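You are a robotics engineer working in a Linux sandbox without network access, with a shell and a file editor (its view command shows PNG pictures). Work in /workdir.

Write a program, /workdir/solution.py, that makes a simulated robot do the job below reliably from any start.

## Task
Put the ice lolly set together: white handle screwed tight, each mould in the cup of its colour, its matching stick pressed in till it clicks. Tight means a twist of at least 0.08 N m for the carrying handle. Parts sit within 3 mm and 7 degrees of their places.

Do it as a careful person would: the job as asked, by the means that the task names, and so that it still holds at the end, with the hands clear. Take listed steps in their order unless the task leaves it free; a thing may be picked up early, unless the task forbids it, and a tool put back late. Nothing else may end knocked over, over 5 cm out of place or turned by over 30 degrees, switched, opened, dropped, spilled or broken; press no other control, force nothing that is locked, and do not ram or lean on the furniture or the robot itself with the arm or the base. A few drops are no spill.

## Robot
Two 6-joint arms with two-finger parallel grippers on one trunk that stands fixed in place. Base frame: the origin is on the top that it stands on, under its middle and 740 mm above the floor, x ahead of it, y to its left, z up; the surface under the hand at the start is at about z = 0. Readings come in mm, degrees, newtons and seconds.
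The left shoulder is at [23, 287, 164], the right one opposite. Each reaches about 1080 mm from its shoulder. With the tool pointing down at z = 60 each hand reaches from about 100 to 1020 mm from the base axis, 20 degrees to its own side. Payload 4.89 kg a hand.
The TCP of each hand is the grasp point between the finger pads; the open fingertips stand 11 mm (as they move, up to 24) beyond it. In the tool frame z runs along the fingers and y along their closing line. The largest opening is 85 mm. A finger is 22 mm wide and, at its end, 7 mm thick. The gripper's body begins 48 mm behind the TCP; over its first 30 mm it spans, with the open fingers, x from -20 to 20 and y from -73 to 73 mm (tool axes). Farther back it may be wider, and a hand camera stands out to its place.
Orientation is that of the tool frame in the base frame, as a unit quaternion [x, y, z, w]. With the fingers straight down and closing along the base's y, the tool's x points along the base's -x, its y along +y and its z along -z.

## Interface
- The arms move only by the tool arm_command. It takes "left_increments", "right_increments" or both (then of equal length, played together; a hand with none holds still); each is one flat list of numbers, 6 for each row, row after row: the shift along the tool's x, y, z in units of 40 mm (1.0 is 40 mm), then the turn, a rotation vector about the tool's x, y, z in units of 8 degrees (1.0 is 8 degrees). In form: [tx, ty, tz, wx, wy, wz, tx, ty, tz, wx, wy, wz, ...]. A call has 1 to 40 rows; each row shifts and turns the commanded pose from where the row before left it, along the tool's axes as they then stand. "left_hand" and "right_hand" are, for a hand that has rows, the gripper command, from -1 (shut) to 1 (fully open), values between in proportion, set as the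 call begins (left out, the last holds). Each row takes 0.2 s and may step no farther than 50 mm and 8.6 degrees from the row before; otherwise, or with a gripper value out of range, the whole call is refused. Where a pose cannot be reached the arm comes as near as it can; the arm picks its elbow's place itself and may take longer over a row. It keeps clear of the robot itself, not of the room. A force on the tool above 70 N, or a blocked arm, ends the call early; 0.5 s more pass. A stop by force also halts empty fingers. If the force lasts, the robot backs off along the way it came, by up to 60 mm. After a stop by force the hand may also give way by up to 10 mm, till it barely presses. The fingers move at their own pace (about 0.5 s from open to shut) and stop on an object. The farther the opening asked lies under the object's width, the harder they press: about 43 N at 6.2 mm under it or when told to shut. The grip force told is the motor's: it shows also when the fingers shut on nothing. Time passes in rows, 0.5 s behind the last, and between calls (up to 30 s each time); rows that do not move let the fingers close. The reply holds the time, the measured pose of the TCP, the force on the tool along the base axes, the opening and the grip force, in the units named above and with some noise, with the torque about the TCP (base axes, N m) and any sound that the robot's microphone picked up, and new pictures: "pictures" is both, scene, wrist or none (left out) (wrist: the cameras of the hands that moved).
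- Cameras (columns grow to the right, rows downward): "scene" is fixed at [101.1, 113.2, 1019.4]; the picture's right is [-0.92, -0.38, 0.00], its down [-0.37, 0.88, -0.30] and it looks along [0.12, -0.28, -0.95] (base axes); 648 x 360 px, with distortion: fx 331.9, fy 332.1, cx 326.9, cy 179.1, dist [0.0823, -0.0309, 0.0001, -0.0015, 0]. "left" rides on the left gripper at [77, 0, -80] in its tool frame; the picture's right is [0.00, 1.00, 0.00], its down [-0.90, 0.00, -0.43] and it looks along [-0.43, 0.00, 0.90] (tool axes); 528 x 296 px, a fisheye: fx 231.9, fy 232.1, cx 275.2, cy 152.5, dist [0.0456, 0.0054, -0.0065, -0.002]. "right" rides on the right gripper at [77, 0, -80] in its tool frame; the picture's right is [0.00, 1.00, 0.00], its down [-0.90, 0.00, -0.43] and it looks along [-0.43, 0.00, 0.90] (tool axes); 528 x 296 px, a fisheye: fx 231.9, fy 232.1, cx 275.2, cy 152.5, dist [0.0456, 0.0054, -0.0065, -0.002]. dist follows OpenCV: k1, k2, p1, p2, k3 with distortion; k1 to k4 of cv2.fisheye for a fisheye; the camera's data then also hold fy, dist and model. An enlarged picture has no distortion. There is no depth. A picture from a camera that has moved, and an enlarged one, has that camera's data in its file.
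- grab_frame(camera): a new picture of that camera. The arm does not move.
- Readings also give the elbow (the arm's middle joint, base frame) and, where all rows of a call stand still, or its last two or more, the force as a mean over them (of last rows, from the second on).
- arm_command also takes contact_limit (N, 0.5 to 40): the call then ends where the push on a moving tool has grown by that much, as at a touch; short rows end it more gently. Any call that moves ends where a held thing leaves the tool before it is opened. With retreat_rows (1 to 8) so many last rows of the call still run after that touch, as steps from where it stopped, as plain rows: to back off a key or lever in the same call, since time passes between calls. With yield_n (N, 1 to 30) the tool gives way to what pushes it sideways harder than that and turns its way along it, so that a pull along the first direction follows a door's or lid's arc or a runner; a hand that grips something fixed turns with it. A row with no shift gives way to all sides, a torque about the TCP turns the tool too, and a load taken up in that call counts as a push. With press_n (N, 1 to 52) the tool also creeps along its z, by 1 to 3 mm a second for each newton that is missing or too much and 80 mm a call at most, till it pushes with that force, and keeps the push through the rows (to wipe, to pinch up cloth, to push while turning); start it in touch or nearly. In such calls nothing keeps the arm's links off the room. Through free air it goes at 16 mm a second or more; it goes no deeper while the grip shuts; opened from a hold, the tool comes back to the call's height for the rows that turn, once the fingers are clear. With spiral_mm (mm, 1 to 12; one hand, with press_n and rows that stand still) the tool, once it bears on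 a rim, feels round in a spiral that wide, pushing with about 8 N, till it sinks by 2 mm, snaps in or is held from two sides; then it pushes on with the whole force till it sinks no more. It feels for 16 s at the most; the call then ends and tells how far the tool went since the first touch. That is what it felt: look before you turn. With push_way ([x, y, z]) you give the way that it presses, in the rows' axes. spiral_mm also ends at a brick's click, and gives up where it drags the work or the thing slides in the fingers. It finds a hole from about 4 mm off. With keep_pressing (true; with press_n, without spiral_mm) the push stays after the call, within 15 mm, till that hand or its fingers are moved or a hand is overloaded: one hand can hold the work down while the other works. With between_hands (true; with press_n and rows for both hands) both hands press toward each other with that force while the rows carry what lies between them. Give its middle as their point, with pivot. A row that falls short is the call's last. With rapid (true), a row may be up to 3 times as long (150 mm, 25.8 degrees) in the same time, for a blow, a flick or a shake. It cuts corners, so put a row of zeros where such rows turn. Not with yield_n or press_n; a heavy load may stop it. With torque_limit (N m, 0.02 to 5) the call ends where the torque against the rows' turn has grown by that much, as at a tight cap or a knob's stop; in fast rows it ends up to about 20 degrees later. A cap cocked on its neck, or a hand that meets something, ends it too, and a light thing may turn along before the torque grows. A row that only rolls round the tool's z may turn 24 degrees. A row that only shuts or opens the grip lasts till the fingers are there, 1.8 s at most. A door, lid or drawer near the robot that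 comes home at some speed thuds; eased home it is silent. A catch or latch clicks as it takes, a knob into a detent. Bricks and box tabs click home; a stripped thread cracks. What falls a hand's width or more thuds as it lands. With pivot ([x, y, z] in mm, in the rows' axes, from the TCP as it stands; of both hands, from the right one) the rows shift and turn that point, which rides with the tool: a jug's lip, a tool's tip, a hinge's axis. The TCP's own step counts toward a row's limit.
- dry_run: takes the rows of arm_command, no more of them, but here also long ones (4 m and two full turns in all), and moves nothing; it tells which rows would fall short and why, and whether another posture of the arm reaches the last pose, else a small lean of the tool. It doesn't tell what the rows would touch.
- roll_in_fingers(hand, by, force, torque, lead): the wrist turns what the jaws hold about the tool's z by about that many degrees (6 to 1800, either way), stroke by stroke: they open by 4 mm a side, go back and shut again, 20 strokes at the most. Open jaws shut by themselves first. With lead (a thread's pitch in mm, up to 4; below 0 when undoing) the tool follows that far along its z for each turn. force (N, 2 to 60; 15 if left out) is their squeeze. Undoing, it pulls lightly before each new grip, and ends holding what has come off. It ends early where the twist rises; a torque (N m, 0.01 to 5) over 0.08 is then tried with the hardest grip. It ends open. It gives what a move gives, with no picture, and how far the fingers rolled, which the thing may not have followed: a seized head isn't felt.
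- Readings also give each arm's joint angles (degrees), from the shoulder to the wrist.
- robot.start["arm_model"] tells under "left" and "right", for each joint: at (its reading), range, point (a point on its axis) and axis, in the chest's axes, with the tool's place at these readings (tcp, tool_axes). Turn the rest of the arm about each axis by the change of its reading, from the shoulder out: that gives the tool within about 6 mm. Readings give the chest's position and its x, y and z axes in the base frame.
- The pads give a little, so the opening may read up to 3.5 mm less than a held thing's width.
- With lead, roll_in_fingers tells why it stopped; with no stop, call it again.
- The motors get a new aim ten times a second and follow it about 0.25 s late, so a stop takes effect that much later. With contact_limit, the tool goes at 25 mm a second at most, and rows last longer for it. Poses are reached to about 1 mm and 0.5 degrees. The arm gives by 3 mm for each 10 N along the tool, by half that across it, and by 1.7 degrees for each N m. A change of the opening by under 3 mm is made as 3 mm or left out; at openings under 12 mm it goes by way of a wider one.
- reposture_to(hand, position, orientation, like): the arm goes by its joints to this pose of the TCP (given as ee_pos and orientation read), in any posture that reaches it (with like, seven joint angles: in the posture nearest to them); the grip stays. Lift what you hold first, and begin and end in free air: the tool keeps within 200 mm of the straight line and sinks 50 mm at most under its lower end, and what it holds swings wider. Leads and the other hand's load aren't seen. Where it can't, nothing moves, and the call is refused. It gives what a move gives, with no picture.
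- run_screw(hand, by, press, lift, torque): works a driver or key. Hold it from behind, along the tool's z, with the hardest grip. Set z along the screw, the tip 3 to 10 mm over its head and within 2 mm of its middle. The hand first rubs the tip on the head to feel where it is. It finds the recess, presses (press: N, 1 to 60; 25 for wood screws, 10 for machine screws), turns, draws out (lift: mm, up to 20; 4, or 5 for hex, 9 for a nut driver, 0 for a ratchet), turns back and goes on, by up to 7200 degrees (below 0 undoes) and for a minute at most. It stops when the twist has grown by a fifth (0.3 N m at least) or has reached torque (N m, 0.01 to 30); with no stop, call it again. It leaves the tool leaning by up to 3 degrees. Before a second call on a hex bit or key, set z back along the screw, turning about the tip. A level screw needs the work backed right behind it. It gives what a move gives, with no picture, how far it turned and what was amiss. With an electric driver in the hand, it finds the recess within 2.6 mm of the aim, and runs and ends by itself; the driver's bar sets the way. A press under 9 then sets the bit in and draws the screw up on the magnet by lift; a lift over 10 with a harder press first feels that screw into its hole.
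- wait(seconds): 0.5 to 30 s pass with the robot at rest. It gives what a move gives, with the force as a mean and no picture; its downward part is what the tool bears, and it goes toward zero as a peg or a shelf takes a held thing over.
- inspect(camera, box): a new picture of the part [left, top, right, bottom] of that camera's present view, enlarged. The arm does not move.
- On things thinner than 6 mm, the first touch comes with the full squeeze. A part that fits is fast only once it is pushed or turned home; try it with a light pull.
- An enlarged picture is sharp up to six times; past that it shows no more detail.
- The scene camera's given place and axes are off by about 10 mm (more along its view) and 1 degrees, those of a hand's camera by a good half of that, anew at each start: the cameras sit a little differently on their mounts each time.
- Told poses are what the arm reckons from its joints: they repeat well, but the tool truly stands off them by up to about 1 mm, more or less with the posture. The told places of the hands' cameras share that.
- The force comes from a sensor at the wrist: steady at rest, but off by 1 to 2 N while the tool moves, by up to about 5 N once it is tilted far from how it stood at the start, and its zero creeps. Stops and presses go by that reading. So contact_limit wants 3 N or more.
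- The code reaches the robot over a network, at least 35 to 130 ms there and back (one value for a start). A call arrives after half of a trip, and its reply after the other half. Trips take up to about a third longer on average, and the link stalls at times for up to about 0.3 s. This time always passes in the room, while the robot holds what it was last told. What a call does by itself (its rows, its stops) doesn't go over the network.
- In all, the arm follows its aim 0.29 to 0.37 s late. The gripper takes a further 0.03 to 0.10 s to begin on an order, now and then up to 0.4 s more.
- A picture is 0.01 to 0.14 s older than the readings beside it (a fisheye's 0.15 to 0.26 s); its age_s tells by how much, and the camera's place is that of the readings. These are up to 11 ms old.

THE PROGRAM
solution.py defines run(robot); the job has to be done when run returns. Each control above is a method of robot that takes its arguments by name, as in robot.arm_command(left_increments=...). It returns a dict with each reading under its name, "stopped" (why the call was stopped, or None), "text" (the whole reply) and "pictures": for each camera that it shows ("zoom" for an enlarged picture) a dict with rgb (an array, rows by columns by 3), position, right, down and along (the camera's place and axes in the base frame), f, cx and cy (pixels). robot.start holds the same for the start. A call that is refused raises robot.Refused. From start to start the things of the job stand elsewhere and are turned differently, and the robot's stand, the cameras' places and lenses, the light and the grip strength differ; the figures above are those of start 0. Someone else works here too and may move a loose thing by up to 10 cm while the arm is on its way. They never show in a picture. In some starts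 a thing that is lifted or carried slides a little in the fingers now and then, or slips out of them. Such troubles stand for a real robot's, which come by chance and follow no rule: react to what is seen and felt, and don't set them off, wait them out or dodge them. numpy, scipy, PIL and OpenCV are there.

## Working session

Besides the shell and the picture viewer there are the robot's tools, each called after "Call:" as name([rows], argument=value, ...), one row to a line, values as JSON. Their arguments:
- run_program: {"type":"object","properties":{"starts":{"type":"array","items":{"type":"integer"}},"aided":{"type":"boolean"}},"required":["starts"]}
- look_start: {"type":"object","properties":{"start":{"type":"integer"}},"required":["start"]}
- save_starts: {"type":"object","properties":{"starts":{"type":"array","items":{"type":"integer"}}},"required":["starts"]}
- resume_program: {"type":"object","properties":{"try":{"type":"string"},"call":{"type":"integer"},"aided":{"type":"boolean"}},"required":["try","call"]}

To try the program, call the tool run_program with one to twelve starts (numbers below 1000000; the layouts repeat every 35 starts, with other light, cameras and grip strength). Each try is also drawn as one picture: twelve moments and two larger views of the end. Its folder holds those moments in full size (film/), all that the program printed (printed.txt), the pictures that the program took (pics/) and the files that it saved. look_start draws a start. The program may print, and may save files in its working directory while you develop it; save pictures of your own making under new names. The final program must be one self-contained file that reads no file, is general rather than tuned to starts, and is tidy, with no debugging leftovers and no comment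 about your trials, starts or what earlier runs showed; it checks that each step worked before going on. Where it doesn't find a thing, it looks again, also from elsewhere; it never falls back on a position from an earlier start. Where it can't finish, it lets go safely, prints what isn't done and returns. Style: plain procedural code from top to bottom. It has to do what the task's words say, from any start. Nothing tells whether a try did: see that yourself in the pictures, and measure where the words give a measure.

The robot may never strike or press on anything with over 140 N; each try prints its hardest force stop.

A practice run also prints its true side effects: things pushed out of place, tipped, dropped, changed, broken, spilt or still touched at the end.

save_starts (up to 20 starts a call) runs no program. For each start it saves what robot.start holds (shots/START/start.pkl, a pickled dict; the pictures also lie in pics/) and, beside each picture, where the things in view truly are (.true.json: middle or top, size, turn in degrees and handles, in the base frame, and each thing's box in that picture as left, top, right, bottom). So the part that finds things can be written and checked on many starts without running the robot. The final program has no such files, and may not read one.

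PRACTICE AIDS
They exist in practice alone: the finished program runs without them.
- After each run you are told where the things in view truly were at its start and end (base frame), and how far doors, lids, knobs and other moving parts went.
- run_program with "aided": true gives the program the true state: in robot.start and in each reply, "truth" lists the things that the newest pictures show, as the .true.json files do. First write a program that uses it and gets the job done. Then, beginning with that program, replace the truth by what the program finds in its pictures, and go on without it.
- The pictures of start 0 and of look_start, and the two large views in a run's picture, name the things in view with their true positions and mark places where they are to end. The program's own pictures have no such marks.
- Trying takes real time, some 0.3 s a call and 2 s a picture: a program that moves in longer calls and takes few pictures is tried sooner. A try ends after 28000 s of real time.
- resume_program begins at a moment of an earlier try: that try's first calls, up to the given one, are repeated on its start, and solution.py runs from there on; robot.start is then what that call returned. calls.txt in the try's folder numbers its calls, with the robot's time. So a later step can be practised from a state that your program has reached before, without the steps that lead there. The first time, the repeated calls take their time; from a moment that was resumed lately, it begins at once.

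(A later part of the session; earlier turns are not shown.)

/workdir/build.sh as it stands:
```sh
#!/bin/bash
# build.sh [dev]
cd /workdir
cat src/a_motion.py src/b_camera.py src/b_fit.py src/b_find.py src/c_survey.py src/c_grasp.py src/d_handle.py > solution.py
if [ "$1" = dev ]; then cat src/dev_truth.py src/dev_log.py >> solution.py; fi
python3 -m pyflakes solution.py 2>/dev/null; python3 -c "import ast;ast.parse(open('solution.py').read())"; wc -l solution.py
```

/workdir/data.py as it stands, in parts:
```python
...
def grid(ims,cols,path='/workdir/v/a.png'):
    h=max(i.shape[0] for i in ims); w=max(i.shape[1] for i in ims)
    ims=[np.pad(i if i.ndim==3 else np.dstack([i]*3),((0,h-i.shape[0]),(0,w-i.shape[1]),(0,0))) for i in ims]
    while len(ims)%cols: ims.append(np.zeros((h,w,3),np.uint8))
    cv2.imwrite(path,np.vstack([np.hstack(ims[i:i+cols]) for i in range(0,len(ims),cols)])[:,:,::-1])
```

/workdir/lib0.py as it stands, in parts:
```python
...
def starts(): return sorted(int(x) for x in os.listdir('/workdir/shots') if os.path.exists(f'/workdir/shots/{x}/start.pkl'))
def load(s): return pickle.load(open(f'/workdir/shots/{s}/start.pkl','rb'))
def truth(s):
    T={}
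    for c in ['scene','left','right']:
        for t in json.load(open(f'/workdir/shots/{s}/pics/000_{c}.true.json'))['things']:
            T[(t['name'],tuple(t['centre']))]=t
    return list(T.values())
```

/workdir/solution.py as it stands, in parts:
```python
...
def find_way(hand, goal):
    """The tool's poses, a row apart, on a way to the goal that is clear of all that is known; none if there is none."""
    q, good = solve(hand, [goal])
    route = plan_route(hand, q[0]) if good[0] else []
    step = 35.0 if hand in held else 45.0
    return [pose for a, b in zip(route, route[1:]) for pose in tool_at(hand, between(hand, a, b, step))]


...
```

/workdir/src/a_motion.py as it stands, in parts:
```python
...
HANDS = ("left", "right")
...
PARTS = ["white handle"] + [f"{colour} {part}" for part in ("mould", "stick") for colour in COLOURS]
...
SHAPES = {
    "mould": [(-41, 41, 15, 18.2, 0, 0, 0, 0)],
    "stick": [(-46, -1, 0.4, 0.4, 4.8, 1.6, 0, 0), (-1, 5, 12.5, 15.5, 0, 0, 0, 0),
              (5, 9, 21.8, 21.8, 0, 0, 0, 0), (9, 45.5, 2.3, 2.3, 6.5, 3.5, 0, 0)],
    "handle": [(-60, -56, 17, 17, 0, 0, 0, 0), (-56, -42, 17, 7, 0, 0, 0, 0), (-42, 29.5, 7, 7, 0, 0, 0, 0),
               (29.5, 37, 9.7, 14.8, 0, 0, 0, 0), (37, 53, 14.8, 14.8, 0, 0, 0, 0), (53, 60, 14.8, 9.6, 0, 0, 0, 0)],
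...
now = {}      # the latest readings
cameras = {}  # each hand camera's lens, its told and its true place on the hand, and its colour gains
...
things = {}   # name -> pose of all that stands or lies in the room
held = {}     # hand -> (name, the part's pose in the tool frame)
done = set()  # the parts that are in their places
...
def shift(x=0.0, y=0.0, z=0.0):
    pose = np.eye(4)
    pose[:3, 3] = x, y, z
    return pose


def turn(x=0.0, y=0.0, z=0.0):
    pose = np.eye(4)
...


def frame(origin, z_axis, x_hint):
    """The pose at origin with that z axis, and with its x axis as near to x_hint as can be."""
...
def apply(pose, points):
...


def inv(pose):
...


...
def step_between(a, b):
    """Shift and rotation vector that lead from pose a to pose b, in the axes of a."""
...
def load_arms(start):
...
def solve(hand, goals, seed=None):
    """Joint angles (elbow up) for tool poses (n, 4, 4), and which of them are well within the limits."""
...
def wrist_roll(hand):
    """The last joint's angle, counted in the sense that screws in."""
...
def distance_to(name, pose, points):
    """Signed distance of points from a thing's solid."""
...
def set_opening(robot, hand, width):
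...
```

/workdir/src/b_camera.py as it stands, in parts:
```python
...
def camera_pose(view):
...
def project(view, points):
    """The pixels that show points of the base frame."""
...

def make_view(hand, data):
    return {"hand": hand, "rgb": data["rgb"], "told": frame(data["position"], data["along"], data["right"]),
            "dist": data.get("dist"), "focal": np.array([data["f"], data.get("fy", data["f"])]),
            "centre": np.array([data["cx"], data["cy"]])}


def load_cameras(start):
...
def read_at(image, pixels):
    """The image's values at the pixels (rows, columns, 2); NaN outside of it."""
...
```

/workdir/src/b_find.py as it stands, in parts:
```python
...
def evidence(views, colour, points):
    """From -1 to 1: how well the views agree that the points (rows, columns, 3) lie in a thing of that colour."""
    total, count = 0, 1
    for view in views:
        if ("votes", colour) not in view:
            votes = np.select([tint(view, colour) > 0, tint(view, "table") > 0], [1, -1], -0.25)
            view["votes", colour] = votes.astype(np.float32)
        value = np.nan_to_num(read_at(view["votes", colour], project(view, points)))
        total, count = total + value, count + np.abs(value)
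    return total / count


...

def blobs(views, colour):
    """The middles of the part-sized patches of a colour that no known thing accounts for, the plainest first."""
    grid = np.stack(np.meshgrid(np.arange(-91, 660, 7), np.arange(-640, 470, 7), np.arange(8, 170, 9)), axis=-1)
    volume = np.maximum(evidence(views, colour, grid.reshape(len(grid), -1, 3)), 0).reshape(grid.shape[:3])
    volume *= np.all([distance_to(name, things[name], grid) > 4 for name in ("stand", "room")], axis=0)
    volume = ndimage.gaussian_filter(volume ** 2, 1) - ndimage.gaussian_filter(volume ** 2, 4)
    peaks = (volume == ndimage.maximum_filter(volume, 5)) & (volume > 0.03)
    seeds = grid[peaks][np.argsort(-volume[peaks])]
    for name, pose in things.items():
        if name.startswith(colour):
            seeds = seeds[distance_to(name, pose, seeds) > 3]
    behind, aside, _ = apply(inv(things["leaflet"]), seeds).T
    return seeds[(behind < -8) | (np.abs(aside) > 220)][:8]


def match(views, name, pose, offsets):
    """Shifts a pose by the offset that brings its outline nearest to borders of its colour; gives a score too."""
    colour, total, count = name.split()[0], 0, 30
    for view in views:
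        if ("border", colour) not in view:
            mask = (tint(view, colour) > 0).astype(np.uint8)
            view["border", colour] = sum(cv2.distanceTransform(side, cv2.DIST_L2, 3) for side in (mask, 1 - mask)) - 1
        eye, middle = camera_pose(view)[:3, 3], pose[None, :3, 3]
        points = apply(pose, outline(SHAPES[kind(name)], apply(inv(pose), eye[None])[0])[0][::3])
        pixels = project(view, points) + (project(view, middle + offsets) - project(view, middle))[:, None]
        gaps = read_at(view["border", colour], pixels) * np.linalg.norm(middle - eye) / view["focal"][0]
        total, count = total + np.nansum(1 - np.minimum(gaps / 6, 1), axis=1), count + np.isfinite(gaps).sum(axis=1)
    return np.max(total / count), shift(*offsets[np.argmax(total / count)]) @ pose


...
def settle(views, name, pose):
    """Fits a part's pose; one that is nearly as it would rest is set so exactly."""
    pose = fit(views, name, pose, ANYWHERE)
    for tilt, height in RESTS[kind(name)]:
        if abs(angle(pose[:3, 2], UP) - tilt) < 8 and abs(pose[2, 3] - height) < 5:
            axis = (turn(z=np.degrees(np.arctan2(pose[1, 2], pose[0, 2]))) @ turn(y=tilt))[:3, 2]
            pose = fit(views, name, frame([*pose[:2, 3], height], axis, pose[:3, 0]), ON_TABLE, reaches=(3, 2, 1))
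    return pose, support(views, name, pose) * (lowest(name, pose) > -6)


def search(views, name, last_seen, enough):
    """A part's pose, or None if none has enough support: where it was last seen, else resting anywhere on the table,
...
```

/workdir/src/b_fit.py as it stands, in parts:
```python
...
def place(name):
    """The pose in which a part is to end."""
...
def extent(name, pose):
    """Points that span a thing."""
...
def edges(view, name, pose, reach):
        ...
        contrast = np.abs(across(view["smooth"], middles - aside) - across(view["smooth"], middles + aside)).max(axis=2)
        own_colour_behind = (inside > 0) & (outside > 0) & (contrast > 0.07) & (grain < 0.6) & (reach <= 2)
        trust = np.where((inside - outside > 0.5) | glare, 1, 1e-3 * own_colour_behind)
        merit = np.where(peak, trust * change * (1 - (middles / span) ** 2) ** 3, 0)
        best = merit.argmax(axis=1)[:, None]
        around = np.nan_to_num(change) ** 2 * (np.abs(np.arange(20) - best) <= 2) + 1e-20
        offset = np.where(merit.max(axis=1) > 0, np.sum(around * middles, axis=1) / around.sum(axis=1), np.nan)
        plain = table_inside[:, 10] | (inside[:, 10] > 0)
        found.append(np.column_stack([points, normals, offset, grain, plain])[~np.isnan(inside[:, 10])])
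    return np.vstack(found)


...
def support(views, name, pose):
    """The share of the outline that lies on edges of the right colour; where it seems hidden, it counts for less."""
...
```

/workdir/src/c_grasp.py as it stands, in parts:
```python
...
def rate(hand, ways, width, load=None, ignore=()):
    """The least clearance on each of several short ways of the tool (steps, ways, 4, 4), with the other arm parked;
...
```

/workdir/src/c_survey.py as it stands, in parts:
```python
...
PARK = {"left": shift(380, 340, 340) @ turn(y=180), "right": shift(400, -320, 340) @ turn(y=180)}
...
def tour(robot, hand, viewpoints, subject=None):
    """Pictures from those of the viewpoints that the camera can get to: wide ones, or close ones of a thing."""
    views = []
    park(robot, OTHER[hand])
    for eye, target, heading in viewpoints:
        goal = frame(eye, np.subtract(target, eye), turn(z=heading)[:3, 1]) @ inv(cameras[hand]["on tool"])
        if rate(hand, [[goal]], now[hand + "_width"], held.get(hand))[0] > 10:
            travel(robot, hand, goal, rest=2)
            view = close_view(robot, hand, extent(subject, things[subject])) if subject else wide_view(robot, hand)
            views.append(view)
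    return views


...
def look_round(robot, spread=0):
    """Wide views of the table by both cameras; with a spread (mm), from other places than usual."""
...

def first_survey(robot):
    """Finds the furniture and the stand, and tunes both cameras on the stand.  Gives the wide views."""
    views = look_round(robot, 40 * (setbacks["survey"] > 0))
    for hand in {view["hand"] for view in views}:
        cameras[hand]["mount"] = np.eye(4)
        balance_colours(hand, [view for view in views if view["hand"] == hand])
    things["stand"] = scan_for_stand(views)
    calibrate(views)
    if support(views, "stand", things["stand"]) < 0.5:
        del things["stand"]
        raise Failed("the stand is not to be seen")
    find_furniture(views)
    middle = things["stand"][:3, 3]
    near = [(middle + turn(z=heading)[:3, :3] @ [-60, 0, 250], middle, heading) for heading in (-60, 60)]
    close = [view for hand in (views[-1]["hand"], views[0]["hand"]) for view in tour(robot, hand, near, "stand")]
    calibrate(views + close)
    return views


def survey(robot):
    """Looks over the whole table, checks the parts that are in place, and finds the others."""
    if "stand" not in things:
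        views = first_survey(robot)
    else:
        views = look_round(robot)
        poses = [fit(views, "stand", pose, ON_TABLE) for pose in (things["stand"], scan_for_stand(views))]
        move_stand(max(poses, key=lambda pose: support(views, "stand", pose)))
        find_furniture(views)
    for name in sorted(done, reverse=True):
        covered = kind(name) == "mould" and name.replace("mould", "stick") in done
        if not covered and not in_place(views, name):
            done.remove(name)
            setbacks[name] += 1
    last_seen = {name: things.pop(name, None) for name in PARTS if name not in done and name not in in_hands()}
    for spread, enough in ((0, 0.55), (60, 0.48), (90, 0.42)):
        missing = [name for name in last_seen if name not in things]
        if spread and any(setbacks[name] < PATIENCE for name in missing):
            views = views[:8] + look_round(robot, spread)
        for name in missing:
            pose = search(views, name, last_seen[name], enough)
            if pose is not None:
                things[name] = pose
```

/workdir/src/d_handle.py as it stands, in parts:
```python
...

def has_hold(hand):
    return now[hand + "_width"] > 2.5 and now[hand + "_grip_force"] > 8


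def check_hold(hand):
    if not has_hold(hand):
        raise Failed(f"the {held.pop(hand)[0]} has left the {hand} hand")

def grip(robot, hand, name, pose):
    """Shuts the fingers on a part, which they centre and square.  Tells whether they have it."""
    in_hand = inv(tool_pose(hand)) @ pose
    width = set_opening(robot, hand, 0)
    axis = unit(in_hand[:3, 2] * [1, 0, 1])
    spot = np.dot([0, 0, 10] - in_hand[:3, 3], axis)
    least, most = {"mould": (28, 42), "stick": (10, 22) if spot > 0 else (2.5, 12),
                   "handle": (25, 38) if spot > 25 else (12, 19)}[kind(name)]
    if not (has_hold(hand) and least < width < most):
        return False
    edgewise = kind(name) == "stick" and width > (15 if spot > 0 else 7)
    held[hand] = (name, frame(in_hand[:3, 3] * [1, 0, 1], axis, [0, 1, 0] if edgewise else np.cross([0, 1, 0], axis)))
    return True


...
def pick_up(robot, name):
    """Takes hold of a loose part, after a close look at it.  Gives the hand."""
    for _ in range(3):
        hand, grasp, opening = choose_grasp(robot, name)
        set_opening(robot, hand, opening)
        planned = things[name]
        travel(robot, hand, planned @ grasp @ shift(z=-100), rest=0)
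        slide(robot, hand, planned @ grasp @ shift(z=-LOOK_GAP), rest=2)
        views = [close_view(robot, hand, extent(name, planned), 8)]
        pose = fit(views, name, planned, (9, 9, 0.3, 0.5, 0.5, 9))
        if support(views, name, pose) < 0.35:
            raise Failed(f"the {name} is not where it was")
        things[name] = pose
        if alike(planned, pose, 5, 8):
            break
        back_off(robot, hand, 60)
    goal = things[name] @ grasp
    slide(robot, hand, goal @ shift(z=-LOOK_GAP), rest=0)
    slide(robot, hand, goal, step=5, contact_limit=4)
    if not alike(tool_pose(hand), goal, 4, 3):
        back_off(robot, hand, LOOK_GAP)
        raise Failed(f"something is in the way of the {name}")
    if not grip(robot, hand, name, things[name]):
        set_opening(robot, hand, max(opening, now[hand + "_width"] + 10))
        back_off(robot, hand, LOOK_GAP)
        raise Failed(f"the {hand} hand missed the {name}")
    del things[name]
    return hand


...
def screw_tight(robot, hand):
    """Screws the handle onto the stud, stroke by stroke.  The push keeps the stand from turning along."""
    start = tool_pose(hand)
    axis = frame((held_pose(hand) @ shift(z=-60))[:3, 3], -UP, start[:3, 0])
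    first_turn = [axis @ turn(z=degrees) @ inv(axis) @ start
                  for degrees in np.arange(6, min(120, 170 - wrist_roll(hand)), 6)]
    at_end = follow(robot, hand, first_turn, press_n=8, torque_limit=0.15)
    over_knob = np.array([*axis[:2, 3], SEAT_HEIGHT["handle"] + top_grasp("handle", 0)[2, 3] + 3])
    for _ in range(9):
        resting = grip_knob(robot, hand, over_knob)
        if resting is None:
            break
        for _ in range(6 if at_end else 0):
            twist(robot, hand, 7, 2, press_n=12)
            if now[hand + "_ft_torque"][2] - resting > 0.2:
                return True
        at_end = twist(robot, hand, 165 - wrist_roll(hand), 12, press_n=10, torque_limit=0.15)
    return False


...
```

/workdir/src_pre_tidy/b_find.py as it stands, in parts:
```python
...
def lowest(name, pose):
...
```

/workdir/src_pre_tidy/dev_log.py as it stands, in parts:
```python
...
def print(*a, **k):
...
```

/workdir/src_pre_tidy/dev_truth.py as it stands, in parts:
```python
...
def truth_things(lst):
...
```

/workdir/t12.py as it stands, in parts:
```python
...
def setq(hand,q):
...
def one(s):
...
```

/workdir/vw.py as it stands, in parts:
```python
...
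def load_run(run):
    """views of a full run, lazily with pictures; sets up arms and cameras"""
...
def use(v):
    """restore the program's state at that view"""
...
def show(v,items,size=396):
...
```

View /workdir/v/a.png

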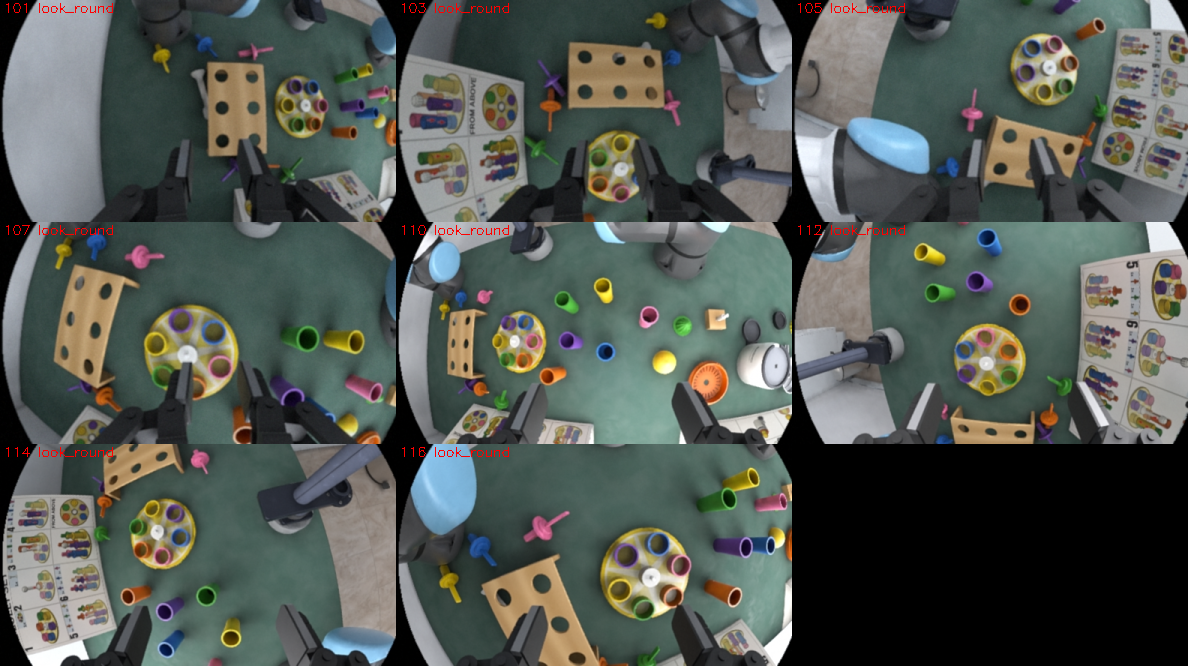

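```bash
cd /workdir && cat > ed.py <<'EOF'
def sub(path, old, new, n=1):
    s=open('/workdir/src/'+path).read()
    assert s.count(old)==n, (path, old, s.count(old))
    open('/workdir/src/'+path,'w').write(s.replace(old,new))
EOF
python3 - <<'EOF'
from ed import sub
sub('d_handle.py','''def has_hold(hand):
    return now[hand + "_width"] > 2.5 and now[hand + "_grip_force"] > 8


def check_hold(hand):
    if not has_hold(hand):
''','''def has_hold(robot, hand):
    """Whether there is something between the fingers.  If they do not press, they are shut anew first."""
    if now[hand + "_grip_force"] < 8:
        set_opening(robot, hand, 0)
    return now[hand + "_width"] > 2.5


def check_hold(robot, hand):
    if not has_hold(robot, hand):
''')
sub('d_handle.py','    if not (has_hold(hand) and least < width < most):\n','    if not least < width < most:\n')
s=open('src/d_handle.py').read()
import re
s=re.sub(r'(check_hold|has_hold)\((hand|giver|taker)\)',r'\1(robot, \2)',s)
open('src/d_handle.py','w').write(s)
sub('d_handle.py','165 - wrist_roll(hand), 12, press_n=10','165 - wrist_roll(hand), 9, press_n=10')

sub('b_camera.py','''def make_view(hand, data):''','''def in_sight(view, points):
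    """Whether the camera can see points past the top of the stick holder."""
    if "holder" not in things:
        return np.ones(points.shape[:-1], bool)
    _, top, _, _, *half_size, _, _ = SHAPES["holder"][0]
    eye, local = (inv(things["holder"]) @ camera_pose(view))[:3, 3], apply(inv(things["holder"]), points)
    share = (top - 3 - local[..., 2]) / (eye[2] - local[..., 2])
    return (share < 0) | (np.abs(local + share[..., None] * (eye - local))[..., :2] > half_size).any(axis=-1)


def make_view(hand, data):''')
sub('b_fit.py','''        found.append(np.column_stack([points, normals, offset, grain, plain])[~np.isnan(inside[:, 10])])
''','''        shown = ~np.isnan(inside[:, 10]) & (in_sight(view, points) | (name == "holder"))
        found.append(np.column_stack([points, normals, offset, grain, plain])[shown])
''')
sub('b_find.py','''        value = np.nan_to_num(read_at(view["votes", colour], project(view, points)))
''','''        value = np.nan_to_num(read_at(view["votes", colour], project(view, points))) * in_sight(view, points)
''')
EOF
grep -n "has_hold\|check_hold" src/d_handle.py | awk 'length>110'; ./build.sh; cat dv.py | head -30; cat t27.py
```

```text
156:        seen = has_hold(robot, giver) and find_in_hand([close_view(robot, taker, extent(name, pose), 12)], giver)
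1494 solution.py
from data import *
import time
for f in ('a_motion','b_camera','b_fit','b_find','c_survey','c_grasp','d_handle','dev_truth'):
    if os.path.exists(f'/workdir/src/{f}.py'): exec(compile(open(f'/workdir/src/{f}.py').read(),f,'exec'))
def setup(d):
    st=load_start(d); now.clear(); now.update(st); load_arms(st); things.clear(); held.clear()
    vs=load_views(d)
    for v in vs:
        v.pop('robot',None)
    for v in vs[:2]:
        cameras[v['hand']]={'lens':v,'on tool':inv(tool_pose(v['hand']))@v['told'],'mount':np.eye(4),'gains':np.ones(3)}
    for h in HANDS: balance_colours(h,[v for v in vs[2:10] if v['hand']==h])
    T={}
    for v in vs[2:10]: T.update(truth_things(v['truth']))
    return vs,T
def draw(v,items,scale=1,reach=1.0,base=None):
    im=cv2.resize(v['rgb'] if base is None else base,None,fx=scale,fy=scale,interpolation=cv2.INTER_CUBIC).copy()
    for n,P in items:
        f=edges(v,n,P,reach); px=(project(v,f[:,:3])+0.5)*scale-0.5
        for p,r in zip(px,f):
            c=(255,255,255) if abs(r[6])<0.8+0.8*r[7] else (255,0,0) if r[8] else (0,255,255)
            if abs(r[6])<0.8+0.8*r[7] and n.startswith('white'): c=(0,0,255)
            cv2.circle(im,(int(round(p[0])),int(round(p[1]))),1 if v['dist'] is None else 0,c,-1)
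    return im
def labels(v):
    pal={'table':(20,60,50),'wood':(160,120,80),'white':(255,255,255),'yellow':(255,255,0),'green':(0,255,0),'orange':(255,100,0),'pink':(255,100,180),'blue':(0,80,255),'purple':(150,0,255)}
    im=np.zeros(v['rgb'].shape,np.uint8)
    for c,k in pal.items(): im[tint(v,c)>0]=k
    return im
# Monte Carlo: one part moved by <=100 mm (mode m) or dropped anywhere (mode d); can it be assembled?
src=open('t12.py').read(); exec(src[:src.index("def one(s)")])
choose_grasp=_choose
def trial(a):
    seed,mode=a; rng=np.random.default_rng(seed); s=lib0.starts()[seed%len(lib0.starts())]
    st=lib0.load(s); now.clear(); now.update(st); load_arms(st); things.clear(); held.clear(); done.clear(); load_cameras(st)
    for k in setbacks: setbacks[k]=0
    STAT.update(car=[],rows=0,pics=0,notes=[],tr=0); T=truth_things(lib0.truth(s)); t0=time.time()
    things.update(room=np.eye(4), leaflet=shift(455) @ turn(y=36)); things.update(T); things['walls']=shift(760,min(-540,json.load(open('edges.json'))[str(s)])-7)
    for h in HANDS: setq(h,solve(h,[PARK[h]])[0][0]); now[h+'_width']=40
    if 'stand' not in T: return None
    k=0 if (mode=='m' and rng.random()<0.6) else rng.integers(13); name=PARTS[k]
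    if name not in T: return None
    for n in PARTS[:k]: done.add(n); things[n]=place(n)
    del things[name]
    for _ in range(200):
        if mode=='m':
            a,r=rng.uniform(0,6.283),rng.uniform(40,100); P=shift(r*np.cos(a),r*np.sin(a))@T[name]
            if kind(name)=='stick' and P[2,2]>0.9: return None
        else:
            tilt,h={'mould':(88,16.5),'stick':(108.5,23.5),'handle':(91,16)}[kind(name)]
            P=shift(rng.uniform(80,560),rng.uniform(-480,340),h)@turn(z=rng.uniform(0,360))@turn(y=tilt)
        S=part_spheres(name); c=apply(P,S[:,:3])
        if min((distance_to(n,p,c)-S[:,3]).min() for n,p in things.items())>0 and min((np.hypot(c[:,0]-60,np.abs(c[:,1])-420)-S[:,3]).min(),999)>75: break
    else: return None
    things[name]=P; log=[]
    for i in range(4):
        try: assemble(Stub(),name); break
        except Failed as e:
            log.append(str(e).replace(name,'X')); setbacks[name]+=1
            for h in HANDS: raise_hand(Stub(),h,200)
    ok=name in done
    return ok,f"{seed} L{s} {'ok ' if ok else 'BAD'} {name} {np.round(P[:3,3])} axis {np.round(P[:3,2],1)} {time.time()-t0:.0f}s {log}" if log else ''
if __name__=='__main__':
    from multiprocessing import Pool
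    with Pool(2) as p:
        R=[]
        for r in p.imap(trial,[(i,sys.argv[1]) for i in (range(int(sys.argv[2]),int(sys.argv[3])) if len(sys.argv)==4 else map(int,sys.argv[2:]))]):
            if r: R.append(r[0]); r[1] and print(r[1][:230],flush=True)
        print(sum(R),len(R))
```

```bash
cd /workdir && python3 - <<'EOF'
from ed import sub
sub('b_camera.py','''    _, top, _, _, *half_size, _, _ = SHAPES["holder"][0]
    eye, local = (inv(things["holder"]) @ camera_pose(view))[:3, 3], apply(inv(things["holder"]), points)
    share = (top - 3 - local[..., 2]) / (eye[2] - local[..., 2])
    return (share < 0) | (np.abs(local + share[..., None] * (eye - local))[..., :2] > half_size).any(axis=-1)
''','''    underside, _, _, _, *half_size, _, _ = SHAPES["holder"][0]
    from_top = inv(things["holder"] @ shift(z=underside))
    eye, local = (from_top @ camera_pose(view))[:3, 3], apply(from_top, points)
    crossing = local + (eye - local) * local[..., 2:] / (local[..., 2:] - eye[2])
    return (local[..., 2] > 0) | (np.abs(crossing[..., :2]) > half_size).any(axis=-1)
''')
sub('c_survey.py','''def first_survey(robot):''','''def look_under_holder(robot):
    """Wide views into the two open sides of the stick holder."""
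    middle, yaw = things["holder"][:3, 3], step_between(np.eye(4), things["holder"])[1][2]
    viewpoints = [(middle + turn(z=heading)[:3, :3] @ [-210, 0, 190], middle, heading)
                  for heading in yaw + np.array([-30, 0, 30, 150, 180, 210])]
    return [view for hand in HANDS for view in tour(robot, hand, viewpoints)]


def first_survey(robot):''')
EOF
cat > t32.py <<'EOF'
src=open('t12.py').read(); exec(src[:src.index("def one(s)")])
for s in lib0.starts():
    st=lib0.load(s); now.clear(); now.update(st); load_arms(st); things.clear(); held.clear(); done.clear(); load_cameras(st)
    T=truth_things(lib0.truth(s))
    if 'holder' not in T or 'stand' not in T: continue
    things.update(room=np.eye(4), leaflet=shift(455) @ turn(y=36)); things.update(T); things['walls']=shift(760,min(-540,json.load(open('edges.json'))[str(s)])-7)
    for h in HANDS: setq(h,solve(h,[PARK[h]])[0][0]); now[h+'_width']=40
    out=[]
    for full in (0,1):
        if full:
            for n in PARTS[:-1]: things[n]=place(n)
        middle, yaw = things["holder"][:3, 3], step_between(np.eye(4), things["holder"])[1][2]
        for hand in HANDS:
            r=''
            for heading in yaw + np.array([-30, 0, 30, 150, 180, 210]):
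                eye=middle + turn(z=heading)[:3, :3] @ [-float(sys.argv[1]), 0, float(sys.argv[2])]
                goal = frame(eye, middle-eye, turn(z=heading)[:3, 1]) @ inv(cameras[hand]["on tool"])
                r+='X' if rate(hand, [[goal]], 40)[0] > 10 else '.'
            out.append(r)
    print(s,np.round(middle[:2]),round(yaw),*out)
EOF
OMP_NUM_THREADS=1 python3 t32.py 210 190 | awk 'NR%2==0'
```

```text
2 [ 260. -200.] -90 XXX... XXX..X XXX... XXX..X
5 [ 310. -250.] -90 XXX... XXX.XX XXX... XXX.XX
9 [ 310. -250.] -90 XXX... XXX.XX XXX... XXX.XX
11 [ 310. -250.] -90 XXX... XXX.XX XXX... XXX.XX
14 [ 310. -250.] -90 XXX... XXX.XX XXX... XXX.XX
16 [ 315. -275.] -90 XXX... XXX.X. XXX... XXX.X.
19 [ 260. -200.] -90 XXX... XXX..X XXX... XXX..X
23 [ 310. -250.] -90 XXX... XXX.XX XXX... XXX.XX
25 [ 249. -171.] -93 XXX... XXX..X X.X... XXX..X
27 [ 325. -224.] -88 XXX... XXX.X. XXX... XXX.X.
29 [ 310. -200.] -90 XXX... XXX.XX XXX... XXX.XX
31 [ 310. -241.] -90 XXX... XXX.X. XXX... XXX.X.
39 [ 297. -198.] -91 XXX... XXX.XX XXX... XXX.XX
```

```bash
cd /workdir && python3 - <<'EOF'
from ed import sub
sub('c_survey.py','''    """Wide views into the two open sides of the stick holder."""
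    middle, yaw''','''    """Wide views into the two open sides of the stick holder."""
    if "holder" not in things:
        return []
    middle, yaw''')
sub('c_survey.py','''    return [view for hand in HANDS for view in tour(robot, hand, viewpoints)]
''','''    return tour(robot, "left" if middle[1] > 0 else "right", viewpoints)
''')
sub('c_survey.py','''held.get(hand))[0] > 10:
''','''held.get(hand))[0] > 10 and find_way(hand, goal):
''')
sub('c_survey.py','''views = views[:8] + look_round(robot, spread)
''','''views = views[:8] + look_round(robot, spread) + look_under_holder(robot)
''')
EOF
cat > mkresume.py <<'EOF'
# mkresume.py RUN LIMIT_EXTRA [stop-after-part] : dev build that can be resumed within RUN (aided)
import sys,pickle,os,numpy as np
os.system('./build.sh dev')
st=pickle.load(open(f'runs/{sys.argv[1]}/start.pkl','rb'))
def plain(x):
    if isinstance(x,dict): return {k:plain(v) for k,v in x.items()}
    if isinstance(x,(list,tuple,np.ndarray)): return [plain(v) for v in x]
    return x.item() if isinstance(x,np.generic) else x
keep={k:plain(st[k]) for k in ('arm_model','chest axes','chest position')}
open('solution.py','a').write(f'''
_run2 = run
def run(robot):
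    global _LIMIT
    start = {{**{keep!r}, **robot.wait(seconds=0.5)}}
    start['pictures'] = {{h: robot.grab_frame(camera=h)['pictures'][h] for h in HANDS}}
    _LIMIT = start['t'] + {sys.argv[2]}
    class R:
        Refused = robot.Refused
        def __getattr__(s, n): return start if n == 'start' else getattr(robot, n)
    _run2(R())
_next_part = next_part
def next_part():
    if {sys.argv[3] if len(sys.argv)>3 else 'none'!r} in done: raise TimeoutError('enough')
    return _next_part()
''')
EOF
python3 mkresume.py 022_start206 700 'white handle'; sed -n '85,103p' runs/022_start206/calls.txt | cut -c1-110
```

```text
1616 solution.py
85 255.5 s arm_command
86 255.6 s grab_frame
87 259.6 s arm_command
88 259.7 s grab_frame
89 293.0 s arm_command
90 293.3 s dry_run
91 294.8 s arm_command
92 297.0 s arm_command
93 298.8 s arm_command
94 298.9 s inspect
95 299.8 s arm_command
96 302.1 s arm_command
97 303.4 s arm_command
98 305.0 s wait
99 306.5 s arm_command
100 309.7 s arm_command
101 309.8 s grab_frame
102 313.6 s arm_command
103 313.7 s grab_frame
```

Call:
resume_program(try="022_start206", call=99, aided=true)

```text
start 206: the program ran to its end; ended at 1008 s after 262 calls; force stops 0; side effects: il mould green is still touched; picture: runs/023_start206/film.png
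truly, at the start (base frame, mm): lolly stand middle [300.0, -35.0, 19.0], turned -90.0 degrees; yellow lolly mould middle [184.0, 217.0, 41.0], turned -79.0 degrees; green lolly mould middle [209.0, 127.0, 41.0], turned -89.0 degrees; orange lolly mould middle [380.0, 96.0, 41.0], turned -56.0 degrees; pink lolly mould middle [249.0, 314.0, 41.0], turned -65.0 degrees; blue lolly mould middle [324.0, 224.0, 41.0], turned -40.0 degrees; purple lolly mould middle [301.0, 142.0, 41.0], turned -93.0 degrees; carrying handle middle [132.0, -27.0, 16.0], turned 133.0 degrees; yellow lolly stick middle [265.0, -367.0, 24.0], turned -173.0 degrees; green lolly stick middle [474.0, -87.0, 24.0], turned -37.0 degrees; orange lolly stick middle [452.0, -174.0, 24.0], turned -91.0 degrees; pink lolly stick middle [155.0, -175.0, 24.0], turned -83.0 degrees; blue lolly stick middle [147.0, -306.0, 24.0], turned -147.0 degrees; purple lolly stick middle [452.0, -241.0, 24.0], turned 128.0 degrees; leaflet middle [610.0, -27.0, 133.0], turned -90.0 degrees; stick holder middle [310.0, -241.0, 31.0], turned -90.0 degrees
truly, at the end (base frame, mm): lolly stand middle [299.0, -35.0, 19.0], turned -90.0 degrees; yellow lolly mould middle [299.0, -94.0, 49.0], turned 152.0 degrees; green lolly mould middle [350.0, -66.0, 75.0], turned -131.0 degrees; orange lolly mould middle [380.0, 96.0, 41.0], turned -56.0 degrees; pink lolly mould middle [249.0, 314.0, 41.0], turned -65.0 degrees; blue lolly mould middle [324.0, 224.0, 41.0], turned -40.0 degrees; purple lolly mould middle [301.0, 142.0, 41.0], turned -93.0 degrees; carrying handle middle [273.0, -312.0, 16.0], turned 107.0 degrees; yellow lolly stick middle [179.0, -417.0, 23.0], turned -123.0 degrees; green lolly stick middle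 [474.0, -87.0, 24.0], turned -36.0 degrees; orange lolly stick middle [452.0, -174.0, 24.0], turned -91.0 degrees; pink lolly stick middle [155.0, -175.0, 24.0], turned -83.0 degrees; blue lolly stick middle [147.0, -306.0, 24.0], turned -147.0 degrees; purple lolly stick middle [452.0, -241.0, 24.0], turned 128.0 degrees; stick holder middle [310.0, -241.0, 31.0], turned -90.0 degrees; leaflet middle [611.0, -26.0, 133.0], turned -90.0 degrees
white handle: no way to take hold of the white handle
white handle: no way to take hold of the white handle
white handle: no way to take hold of the white handle
white handle: no way to take hold of the white handle
white handle: no way to take hold of the white handle
white handle: no way to take hold of the white handle
CRASH TimeoutError('dev limit')
calls 259 t 1007.2 real 1234
```

```bash
cd /workdir && grep 'search white' runs/023_start206/log.txt | cut -c1-140; cat > t31.py <<'EOF'
exec(open('vw.py').read())
vs=load_run('023_start206')
sel=[use(v) for v in vs if 'look_under_holder' in v['who']][:5]
use(vs[-1]); P=next(v['things']['white handle'] for v in vs if 'white handle' in v['things']); print(np.round(P[:3],2))
grid([show(v,[('white handle',P)],size=396) for v in sel],3)
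EOF
python3 t31.py
```

```text
   # search white handle None
   # search white handle None
   # search white handle ([520.0, -97.0, 16.0], 'support 0.46', 'err [246.9, 214.6, 0.0] tilt 91.0/91.0')
   # search white handle None
   # search white handle ([274.0, -312.0, 16.0], 'support 0.88', 'err [0.7, 0.3, 0.0] tilt 91.0/91.0')
   # search white handle ([274.0, -312.0, 16.0], 'support 0.80', 'err [1.0, -0.0, 0.0] tilt 91.0/91.0')
   # search white handle ([273.0, -312.0, 16.0], 'support 0.82', 'err [0.3, -0.1, 0.0] tilt 91.0/91.0')
   # search white handle ([273.0, -312.0, 16.0], 'support 0.82', 'err [-0.3, -0.3, 0.0] tilt 91.0/91.0')
   # search white handle ([274.0, -312.0, 16.0], 'support 0.83', 'err [0.5, 0.2, 0.0] tilt 91.0/91.0')
   # search white handle ([274.0, -312.0, 16.0], 'support 0.82', 'err [1.0, -0.2, 0.0] tilt 91.0/91.0')
[[-0.0000e+00  1.0000e+00  7.0000e-02  5.1992e+02]
 [ 2.0000e-02  7.0000e-02 -1.0000e+00 -9.7440e+01]
 [-1.0000e+00 -0.0000e+00 -2.0000e-02  1.6000e+01]]
```

View /workdir/v/a.png

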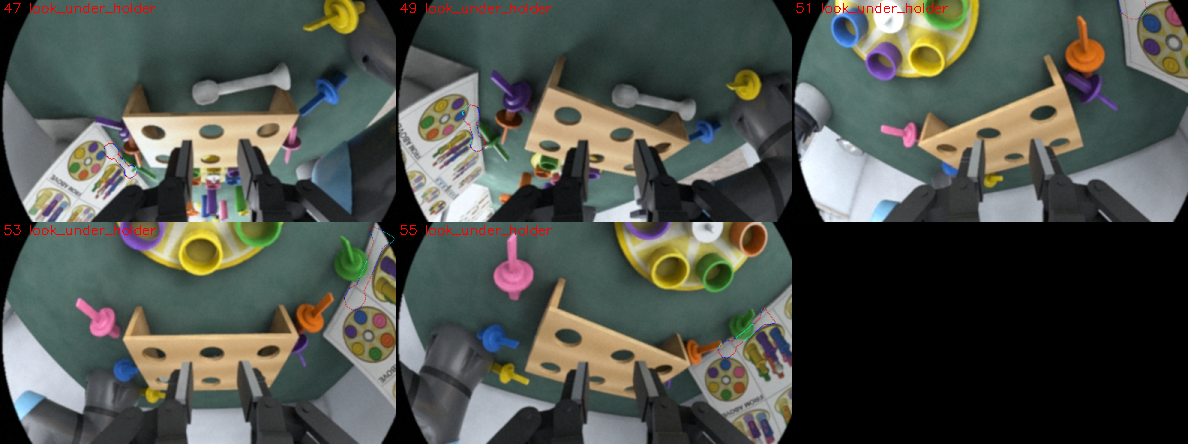

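```bash
cd /workdir && cat > t31.py <<'EOF'
exec(open('vw.py').read())
vs=load_run('023_start206')
P=[v['things']['white handle'] for v in vs if 'white handle' in v['things']][-1]
w=[v for v in vs if 'look_round' in v['who'] or 'look_under_holder' in v['who']]
print([v['n'] for v in w][:40])
sel=[use(v) for v in w[:8]+w[8:21]]
print('support',[round(float(support([v],'white handle',P)),2) for v in sel], support(sel,'white handle',P))
for n in PARTS: things.pop(n,None)
S=blobs(sel,'white'); print(S.tolist())
pts=apply(P,np.array([[[0,0,z] for z in (-55,-30,0,30,45)]],float)[0])[None]
print(np.round(evidence(sel,'white',pts),2))
for v in sel:
    val=np.nan_to_num(read_at(v['votes','white'],project(v,pts)))*in_sight(v,pts)
    if np.abs(val).sum(): print(v['n'],np.round(val,1),[np.round(read_at(c,project(v,pts)),2).tolist() for c in v['hsv'][1:]])
EOF
python3 t31.py | cut -c1-260
```

```text
[5, 7, 9, 11, 14, 16, 18, 20, 31, 33, 35, 37, 40, 42, 44, 47, 49, 51, 53, 55, 57, 59, 61, 63, 66, 68, 70, 72, 75, 77, 79, 81, 83, 87, 89, 91, 93, 96, 98, 100]
support [0.88, 0.65, 0.44, 0.0, 0.0, 0.0, 0.0, 0.44, 0.75, 0.0, 0.65, 0.0, 0.0, 0.0, 0.48, 0.88, 0.77, 0.0, 0.0, 0.0, 0.89] 0.8646858892778375
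[[224, -325, 17], [567, -227, 89], [119, 312, 161], [539, 165, 53], [-14, 53, 161], [588, 165, 143], [301, -38, 44], [315, -290, 8]]
[[0.74 0.83 0.8  0.43 0.67]]
5 [[ 1.   1.   1.  -0.2 -0. ]] [[[0.019999999552965164, 0.029999999329447746, 0.05999999865889549, 0.2199999988079071, 0.36000001430511475]], [[0.6299999952316284, 0.5299999713897705, 0.5, 0.5, 0.699999988079071]]]
7 [[-0.2 -0.  -0.  -0.  -0. ]] [[[0.15000000596046448, 0.4300000071525574, 0.4300000071525574, 0.23000000417232513, 0.4000000059604645]], [[0.6000000238418579, 0.6600000262260437, 0.6700000166893005, 0.38999998569488525, 0.7200000286102295]]]
9 [[-0.2 -0.  -0.  -0.  -0. ]] [[[0.17000000178813934, 0.4300000071525574, 0.41999998688697815, 0.3799999952316284, 0.30000001192092896]], [[0.5899999737739563, 0.699999988079071, 0.7200000286102295, 0.7799999713897705, 0.5899999737739563]]]
31 [[ 1.  1. -0. -0. -0.]] [[[0.009999999776482582, 0.05999999865889549, 0.36000001430511475, 0.4300000071525574, 0.41999998688697815]], [[0.5899999737739563, 0.44999998807907104, 0.6499999761581421, 0.6899999976158142, 0.6800000071525574]]]
35 [[ 0.8 -0.  -0.  -0.  -0. ]] [[[0.09000000357627869, 0.4300000071525574, 0.2800000011920929, 0.10999999940395355, 0.03999999910593033]], [[0.6700000166893005, 0.7699999809265137, 0.49000000953674316, 0.1599999964237213, 0.28999999165534973]]]
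47 [[1. 1. 1. 1. 1.]] [[[0.029999999329447746, 0.019999999552965164, 0.019999999552965164, 0.009999999776482582, 0.009999999776482582]], [[0.6499999761581421, 0.550000011920929, 0.5400000214576721, 0.550000011920929, 0.6000000238418579]]]
49 [[1. 1. 1. 1. 1.]] [[[0.009999999776482582, 0.009999999776482582, 0.029999999329447746, 0.019999999552965164, 0.009999999776482582]], [[0.5299999713897705, 0.5099999904632568, 0.4699999988079071, 0.4699999988079071, 0.5199999809265137]]]
57 [[ 1.   1.   1.  -0.2 -0. ]] [[[0.009999999776482582, 0.009999999776482582, 0.019999999552965164, 0.20999999344348907, 0.3799999952316284]], [[0.6399999856948853, 0.5199999809265137, 0.6000000238418579, 0.5400000214576721, 0.7400000095367432]]]
```

```bash
cd /workdir && python3 - <<'EOF'
from ed import sub
sub('b_find.py','''        total, count = total + np.nansum(''','''        gaps[~in_sight(view, points + offsets[:, None])] = np.nan
        total, count = total + np.nansum(''')
sub('b_find.py','''    """Fits a part's pose; one that is nearly as it would rest is set so exactly."""
''','''    """Fits a part's pose, and gives its support, if it can be there.  One nearly as it would rest is set so exactly."""
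''')
sub('b_find.py','''    return pose, support(views, name, pose) * (lowest(name, pose) > -6)
''','''    depth = max(-distance_to(other, things[other], extent(name, pose)).min() for other in ("room", "walls"))
    behind, aside, _ = apply(inv(things["leaflet"]), extent(name, pose)).T
    depth = max(depth, -lowest(name, pose), behind[np.abs(aside) < 200].max(initial=0))
    return pose, support(views, name, pose) * (depth < 6)
''')
EOF
cat > t31.py <<'EOF'
exec(open('vw.py').read())
vs=load_run('023_start206')
w=[v for v in vs if 'look_round' in v['who'] or 'look_under_holder' in v['who']]
for sel in (w[:8],w[:21]):
    sel=[use(v) for v in sel]; use(w[21])
    for n in PARTS: things.pop(n,None)
    t=time.time(); P=search(sel,'white handle',None,0.3); print(P is not None and (np.round(P[:3,3]),np.round(P[:3,2],2),support(sel,'white handle',P)),time.time()-t)
vs=load_run('022_start206')
w=[v for v in vs if 'look_round' in v['who']]
for sel in (w[8:16],w[8:24],w[8:16]+w[24:32]):
    sel=[use(v) for v in sel]
    for n in PARTS: things.pop(n,None)
    t=time.time(); P=search(sel,'white handle',None,0.3); print(P is not None and (np.round(P[:3,3]),np.round(P[:3,2],2),support(sel,'white handle',P)),time.time()-t)
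print(np.round(things['leaflet'][:3],2))
EOF
python3 t31.py | cut -c1-260; sed -n 1,30p t22.py | cut -c1-200
```

```text
(array([133., 394.,  59.]), array([-0.22,  0.24, -0.94]), np.float64(0.42542882203409843)) 47.9762761592865
(array([ 274., -312.,   16.]), array([ 0.96,  0.28, -0.02]), np.float64(0.8819486992149665)) 3.812368392944336
(array([114., 424.,  43.]), array([-0.37,  0.89, -0.25]), np.float64(0.456338820553066)) 47.227434158325195
(array([276., -22.,  60.]), array([ 0.53, -0.29, -0.8 ]), np.float64(0.44713583493400405)) 96.1766414642334
(array([273., -43.,  60.]), array([ 0.6 ,  0.18, -0.78]), np.float64(0.4426308749275866)) 91.57492899894714
[[  0.81   0.     0.59 513.  ]
 [  0.     1.     0.   -27.  ]
 [ -0.59   0.     0.81   0.  ]]
import sys
exec(open('t12.py').read().split("if __name__")[0])
s=int(sys.argv[1]); name=sys.argv[2]
st=lib0.load(s); now.clear(); now.update(st); load_arms(st); load_cameras(st)
T=truth_things(lib0.truth(s)); things.update(room=np.eye(4), walls=shift(760,min(-540,json.load(open('edges.json'))[str(s)])-7))
things.update({k:v for k,v in T.items() if k in('holder','stand','leaflet',name)})
if len(sys.argv)>3: things[name]=truth_pose(dict(name=name,centre=[float(a) for a in sys.argv[3:6]],yaw=float(sys.argv[6]),tilt=109))
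pose=things[name]; axis=pose[:3,2]; print(np.round(pose[:3,3]),np.round(axis,2),things['walls'][1,3])
rng=np.random.default_rng(0); N=6000
par=np.column_stack([rng.uniform(0,70,N),rng.uniform(0,360,N),rng.choice([-38,-28,-20,-12,22,30,38],N),rng.choice([0,180],N),rng.uniform(-35,35,N)])
G=np.array([frame(pose[:3,3]+sp*axis,(turn(z=h)@turn(y=l))[:3,:3]@-UP,axis+1e-3*pose[:3,0])@shift(z=-15)@turn(z=f+sk) for l,h,sp,f,sk in par])
for hand in HANDS:
    setq(OTHER[hand],solve(OTHER[hand],[PARK[OTHER[hand]]])[0][0])
    ok=np.flatnonzero(rate(hand,[G],30)>0)
    if not len(ok): print(hand,'none'); continue
    g=np.minimum(rate(hand,approach(G[ok],(100,40,20,0)),30,ignore=[name]),rate(hand,[shift(z=r)@G[ok] for r in (0,25,50,80)],15,ignore=[name]))
    for i in np.argsort(-g)[:8]: q=solve(hand,G[ok[i]][None])[0][0]; print(hand,round(g[i],1),np.round(par[ok[i]]).tolist(),np.round(q).tolist(),why(hand,q,30,None))
```

```bash
cd /workdir && python3 - <<'EOF'
from ed import sub
sub('b_find.py','''    depth = max(-distance_to(other, things[other], extent(name, pose)).min() for other in ("room", "walls"))
    behind, aside, _ = apply(inv(things["leaflet"]), extent(name, pose)).T
    depth = max(depth, -lowest(name, pose), behind[np.abs(aside) < 200].max(initial=0))
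    return pose, support(views, name, pose) * (depth < 6)
''','''    possible = lowest(name, pose) > -6 and behind_leaflet(extent(name, pose)).max() < 7
    return pose, support(views, name, pose) * possible
''')
sub('b_find.py','''    behind, aside, _ = apply(inv(things["leaflet"]), seeds).T
    return seeds[(behind < -8) | (np.abs(aside) > 220)][:8]
''','''    return seeds[behind_leaflet(seeds) < -8][:8]
''')
sub('b_find.py','''def blobs(views, colour):''','''def behind_leaflet(points):
    """How far points lie behind the leaflet's face, whose pictures are not to be taken for parts."""
    behind, aside, _ = apply(inv(things["leaflet"]), points).T
    return np.where(np.abs(aside) < 215, behind, -np.inf)


def blobs(views, colour):''')
EOF
grep -h 'fit pick_up' runs/018*/log.txt runs/02[12]*/log.txt | sed 's/.*support \([0-9.]*\).*/\1/' | sort -n | head -14 | tr '\n' ' '; echo; grep -h '# search' runs/018*/log.txt runs/02[12]*/log.txt | grep -v None | sed "s/.*support \([0-9.]*\).*/\1/" | sort -n | head -24 | tr '\n' ' '; echo; sed -n 36,40p runs/022_start200/log.txt | cut -c1-150;  grep -n 'search green stick' runs/022_start200/log.txt | cut -c1-150; cat t7.py | head -20
```

```text
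0.00 0.05 0.07 0.15 0.32 0.35 0.36 0.38 0.49 0.50 0.53 0.59 0.61 0.62 
0.44 0.44 0.47 0.47 0.47 0.47 0.48 0.49 0.50 0.50 0.50 0.50 0.51 0.51 0.51 0.54 0.55 0.56 0.57 0.59 0.59 0.60 0.61 0.62 
   # search blue mould ([86.0, 202.0, 41.0], 'support 0.87', 'err [1.0, 0.8, 0.0] tilt 0.0/0.0')
   # search purple mould ([377.0, 149.0, 41.0], 'support 0.81', 'err [0.1, -0.8, 0.0] tilt 0.0/0.0')
   # search yellow stick ([146.0, -296.0, 23.0], 'support 0.84', 'err [-0.4, 0.6, -0.5] tilt 108.5/109.0')
   # search green stick None
   # search orange stick ([236.0, 160.0, 23.0], 'support 0.87', 'err [-0.2, -0.5, -0.5] tilt 108.5/109.0')
39:   # search green stick None
59:   # search green stick ([248.0, -264.0, 24.0], 'support 0.54', 'err [-1.4, 0.5, -0.5] tilt 108.5/109.0')
exec(open('dv.py').read())
import sys,pickle
cv2.setNumThreads(1)
NAMES=['white handle']+[c+' '+k for k in ('mould','stick') for c in COLOURS]
def one(d):
    vs,T=setup(d); V=vs[2:10]; t0=time.time(); o=[]
    things['room']=np.eye(4); things['walls']=shift(760,-560); things['leaflet']=shift(455,0)@turn(y=36)
    things['stand']=scan_for_stand(V); calibrate(V); t1=time.time()
    find_furniture(V); t2=time.time()
    e=lambda n:np.round(np.r_[step_between(T[n],things[n])],1).tolist() if n in T and n in things else None
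    o.append(f"{d[-3:]} stand {e('stand')} holder {e('holder')} leaflet {e('leaflet')} wall {things['walls'][1,3]}")
    line_=[]
    for n in NAMES:
        P,s=search(V,n)
        if P is None: line_.append(f'{n} NONE'); continue
        things[n]=P
        err=np.linalg.norm(P[:3,3]-T[n][:3,3]) if n in T else -1; a=angle(P[:3,2],T[n][:3,2]) if n in T else -1
        line_.append(f"{n[:2]}{kind(n)[0]} {s:.2f}/{err:.1f}/{a:.0f}"+('!!' if err>4 else ''))
    o.append('   '+' '.join(line_)+f' t={t1-t0:.1f},{t2-t1:.1f},{time.time()-t2:.1f}')
    pickle.dump((dict(things),{h:cameras[h]['mount'] for h in HANDS}),open(d+'/found.pkl','wb'))
```

```bash
cd /workdir && python3 - <<'EOF'
from ed import sub
sub('d_handle.py','if support(views, name, pose) < 0.35:','if support(views, name, pose) < 0.42:')
EOF
cat > t33.py <<'EOF'
# regression of search on the first survey of recorded runs
exec(open('vw.py').read())
cv2.setNumThreads(1)
def one(run):
    vs=load_run(run); w=[v for v in vs if 'look_round' in v['who']][:8]
    sel=[use(v) for v in w]; T={}
    for v in sel: T.update(v['T'])
    use(next(v for v in vs if v['n']>28 and 'first_survey' not in v['who']))
    for n in PARTS: things.pop(n,None)
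    held.clear(); done.clear(); out=[]; lo=1; t=time.time()
    for n in PARTS:
        P=search(sel,n,None,0.55)
        if P is None: out.append(n+' NONE'); continue
        things[n]=P; s=support(sel,n,P); lo=min(lo,s)
        e=np.linalg.norm(P[:3,3]-T[n][:3,3]) if n in T else -1
        if e>3 or s<0.66: out.append(f'{n} {s:.2f} err {e:.1f}')
    return f'{run[-3:]} low {lo:.2f} {time.time()-t:.0f}s {out}'
if __name__=='__main__':
    from multiprocessing import Pool
    runs=[os.path.basename(d) for p in sys.argv[1:] for d in sorted(glob.glob(f'runs/{p}*'))]
    with Pool(2) as p:
        for r in p.imap(one,runs): print(r,flush=True)
EOF
OMP_NUM_THREADS=1 OPENBLAS_NUM_THREADS=1 python3 t33.py 021 022
```

```text
178 low 0.75 14s []
179 low 0.70 15s []
180 low 0.76 14s []
183 low 0.74 17s []
184 low 0.75 18s []
185 low 0.64 24s ['orange mould 0.78 err 3.2', 'pink mould 0.64 err 1.0', 'blue mould 0.72 err 4.6', 'pink stick 0.64 err 0.8']
186 low 0.74 16s []
189 low 0.64 19s ['white handle 0.64 err 1.5']
191 low 0.73 17s []
192 low 0.74 19s []
193 low 0.71 18s ['yellow mould 0.82 err 3.4', 'green mould 0.86 err 3.8', 'orange mould 0.81 err 3.8', 'blue mould 0.71 err 4.6']
196 low 0.75 16s []
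198 low 0.72 19s []
199 low 0.65 21s ['purple stick 0.65 err 0.9']
200 low 0.67 23s []
201 low 0.74 19s []
202 low 0.76 15s []
203 low 0.75 16s []
204 low 0.76 14s []
205 low 0.73 15s []
206 low 0.72 15s []
207 low 0.76 13s []
208 low 0.68 17s []
209 low 0.66 18s []
```

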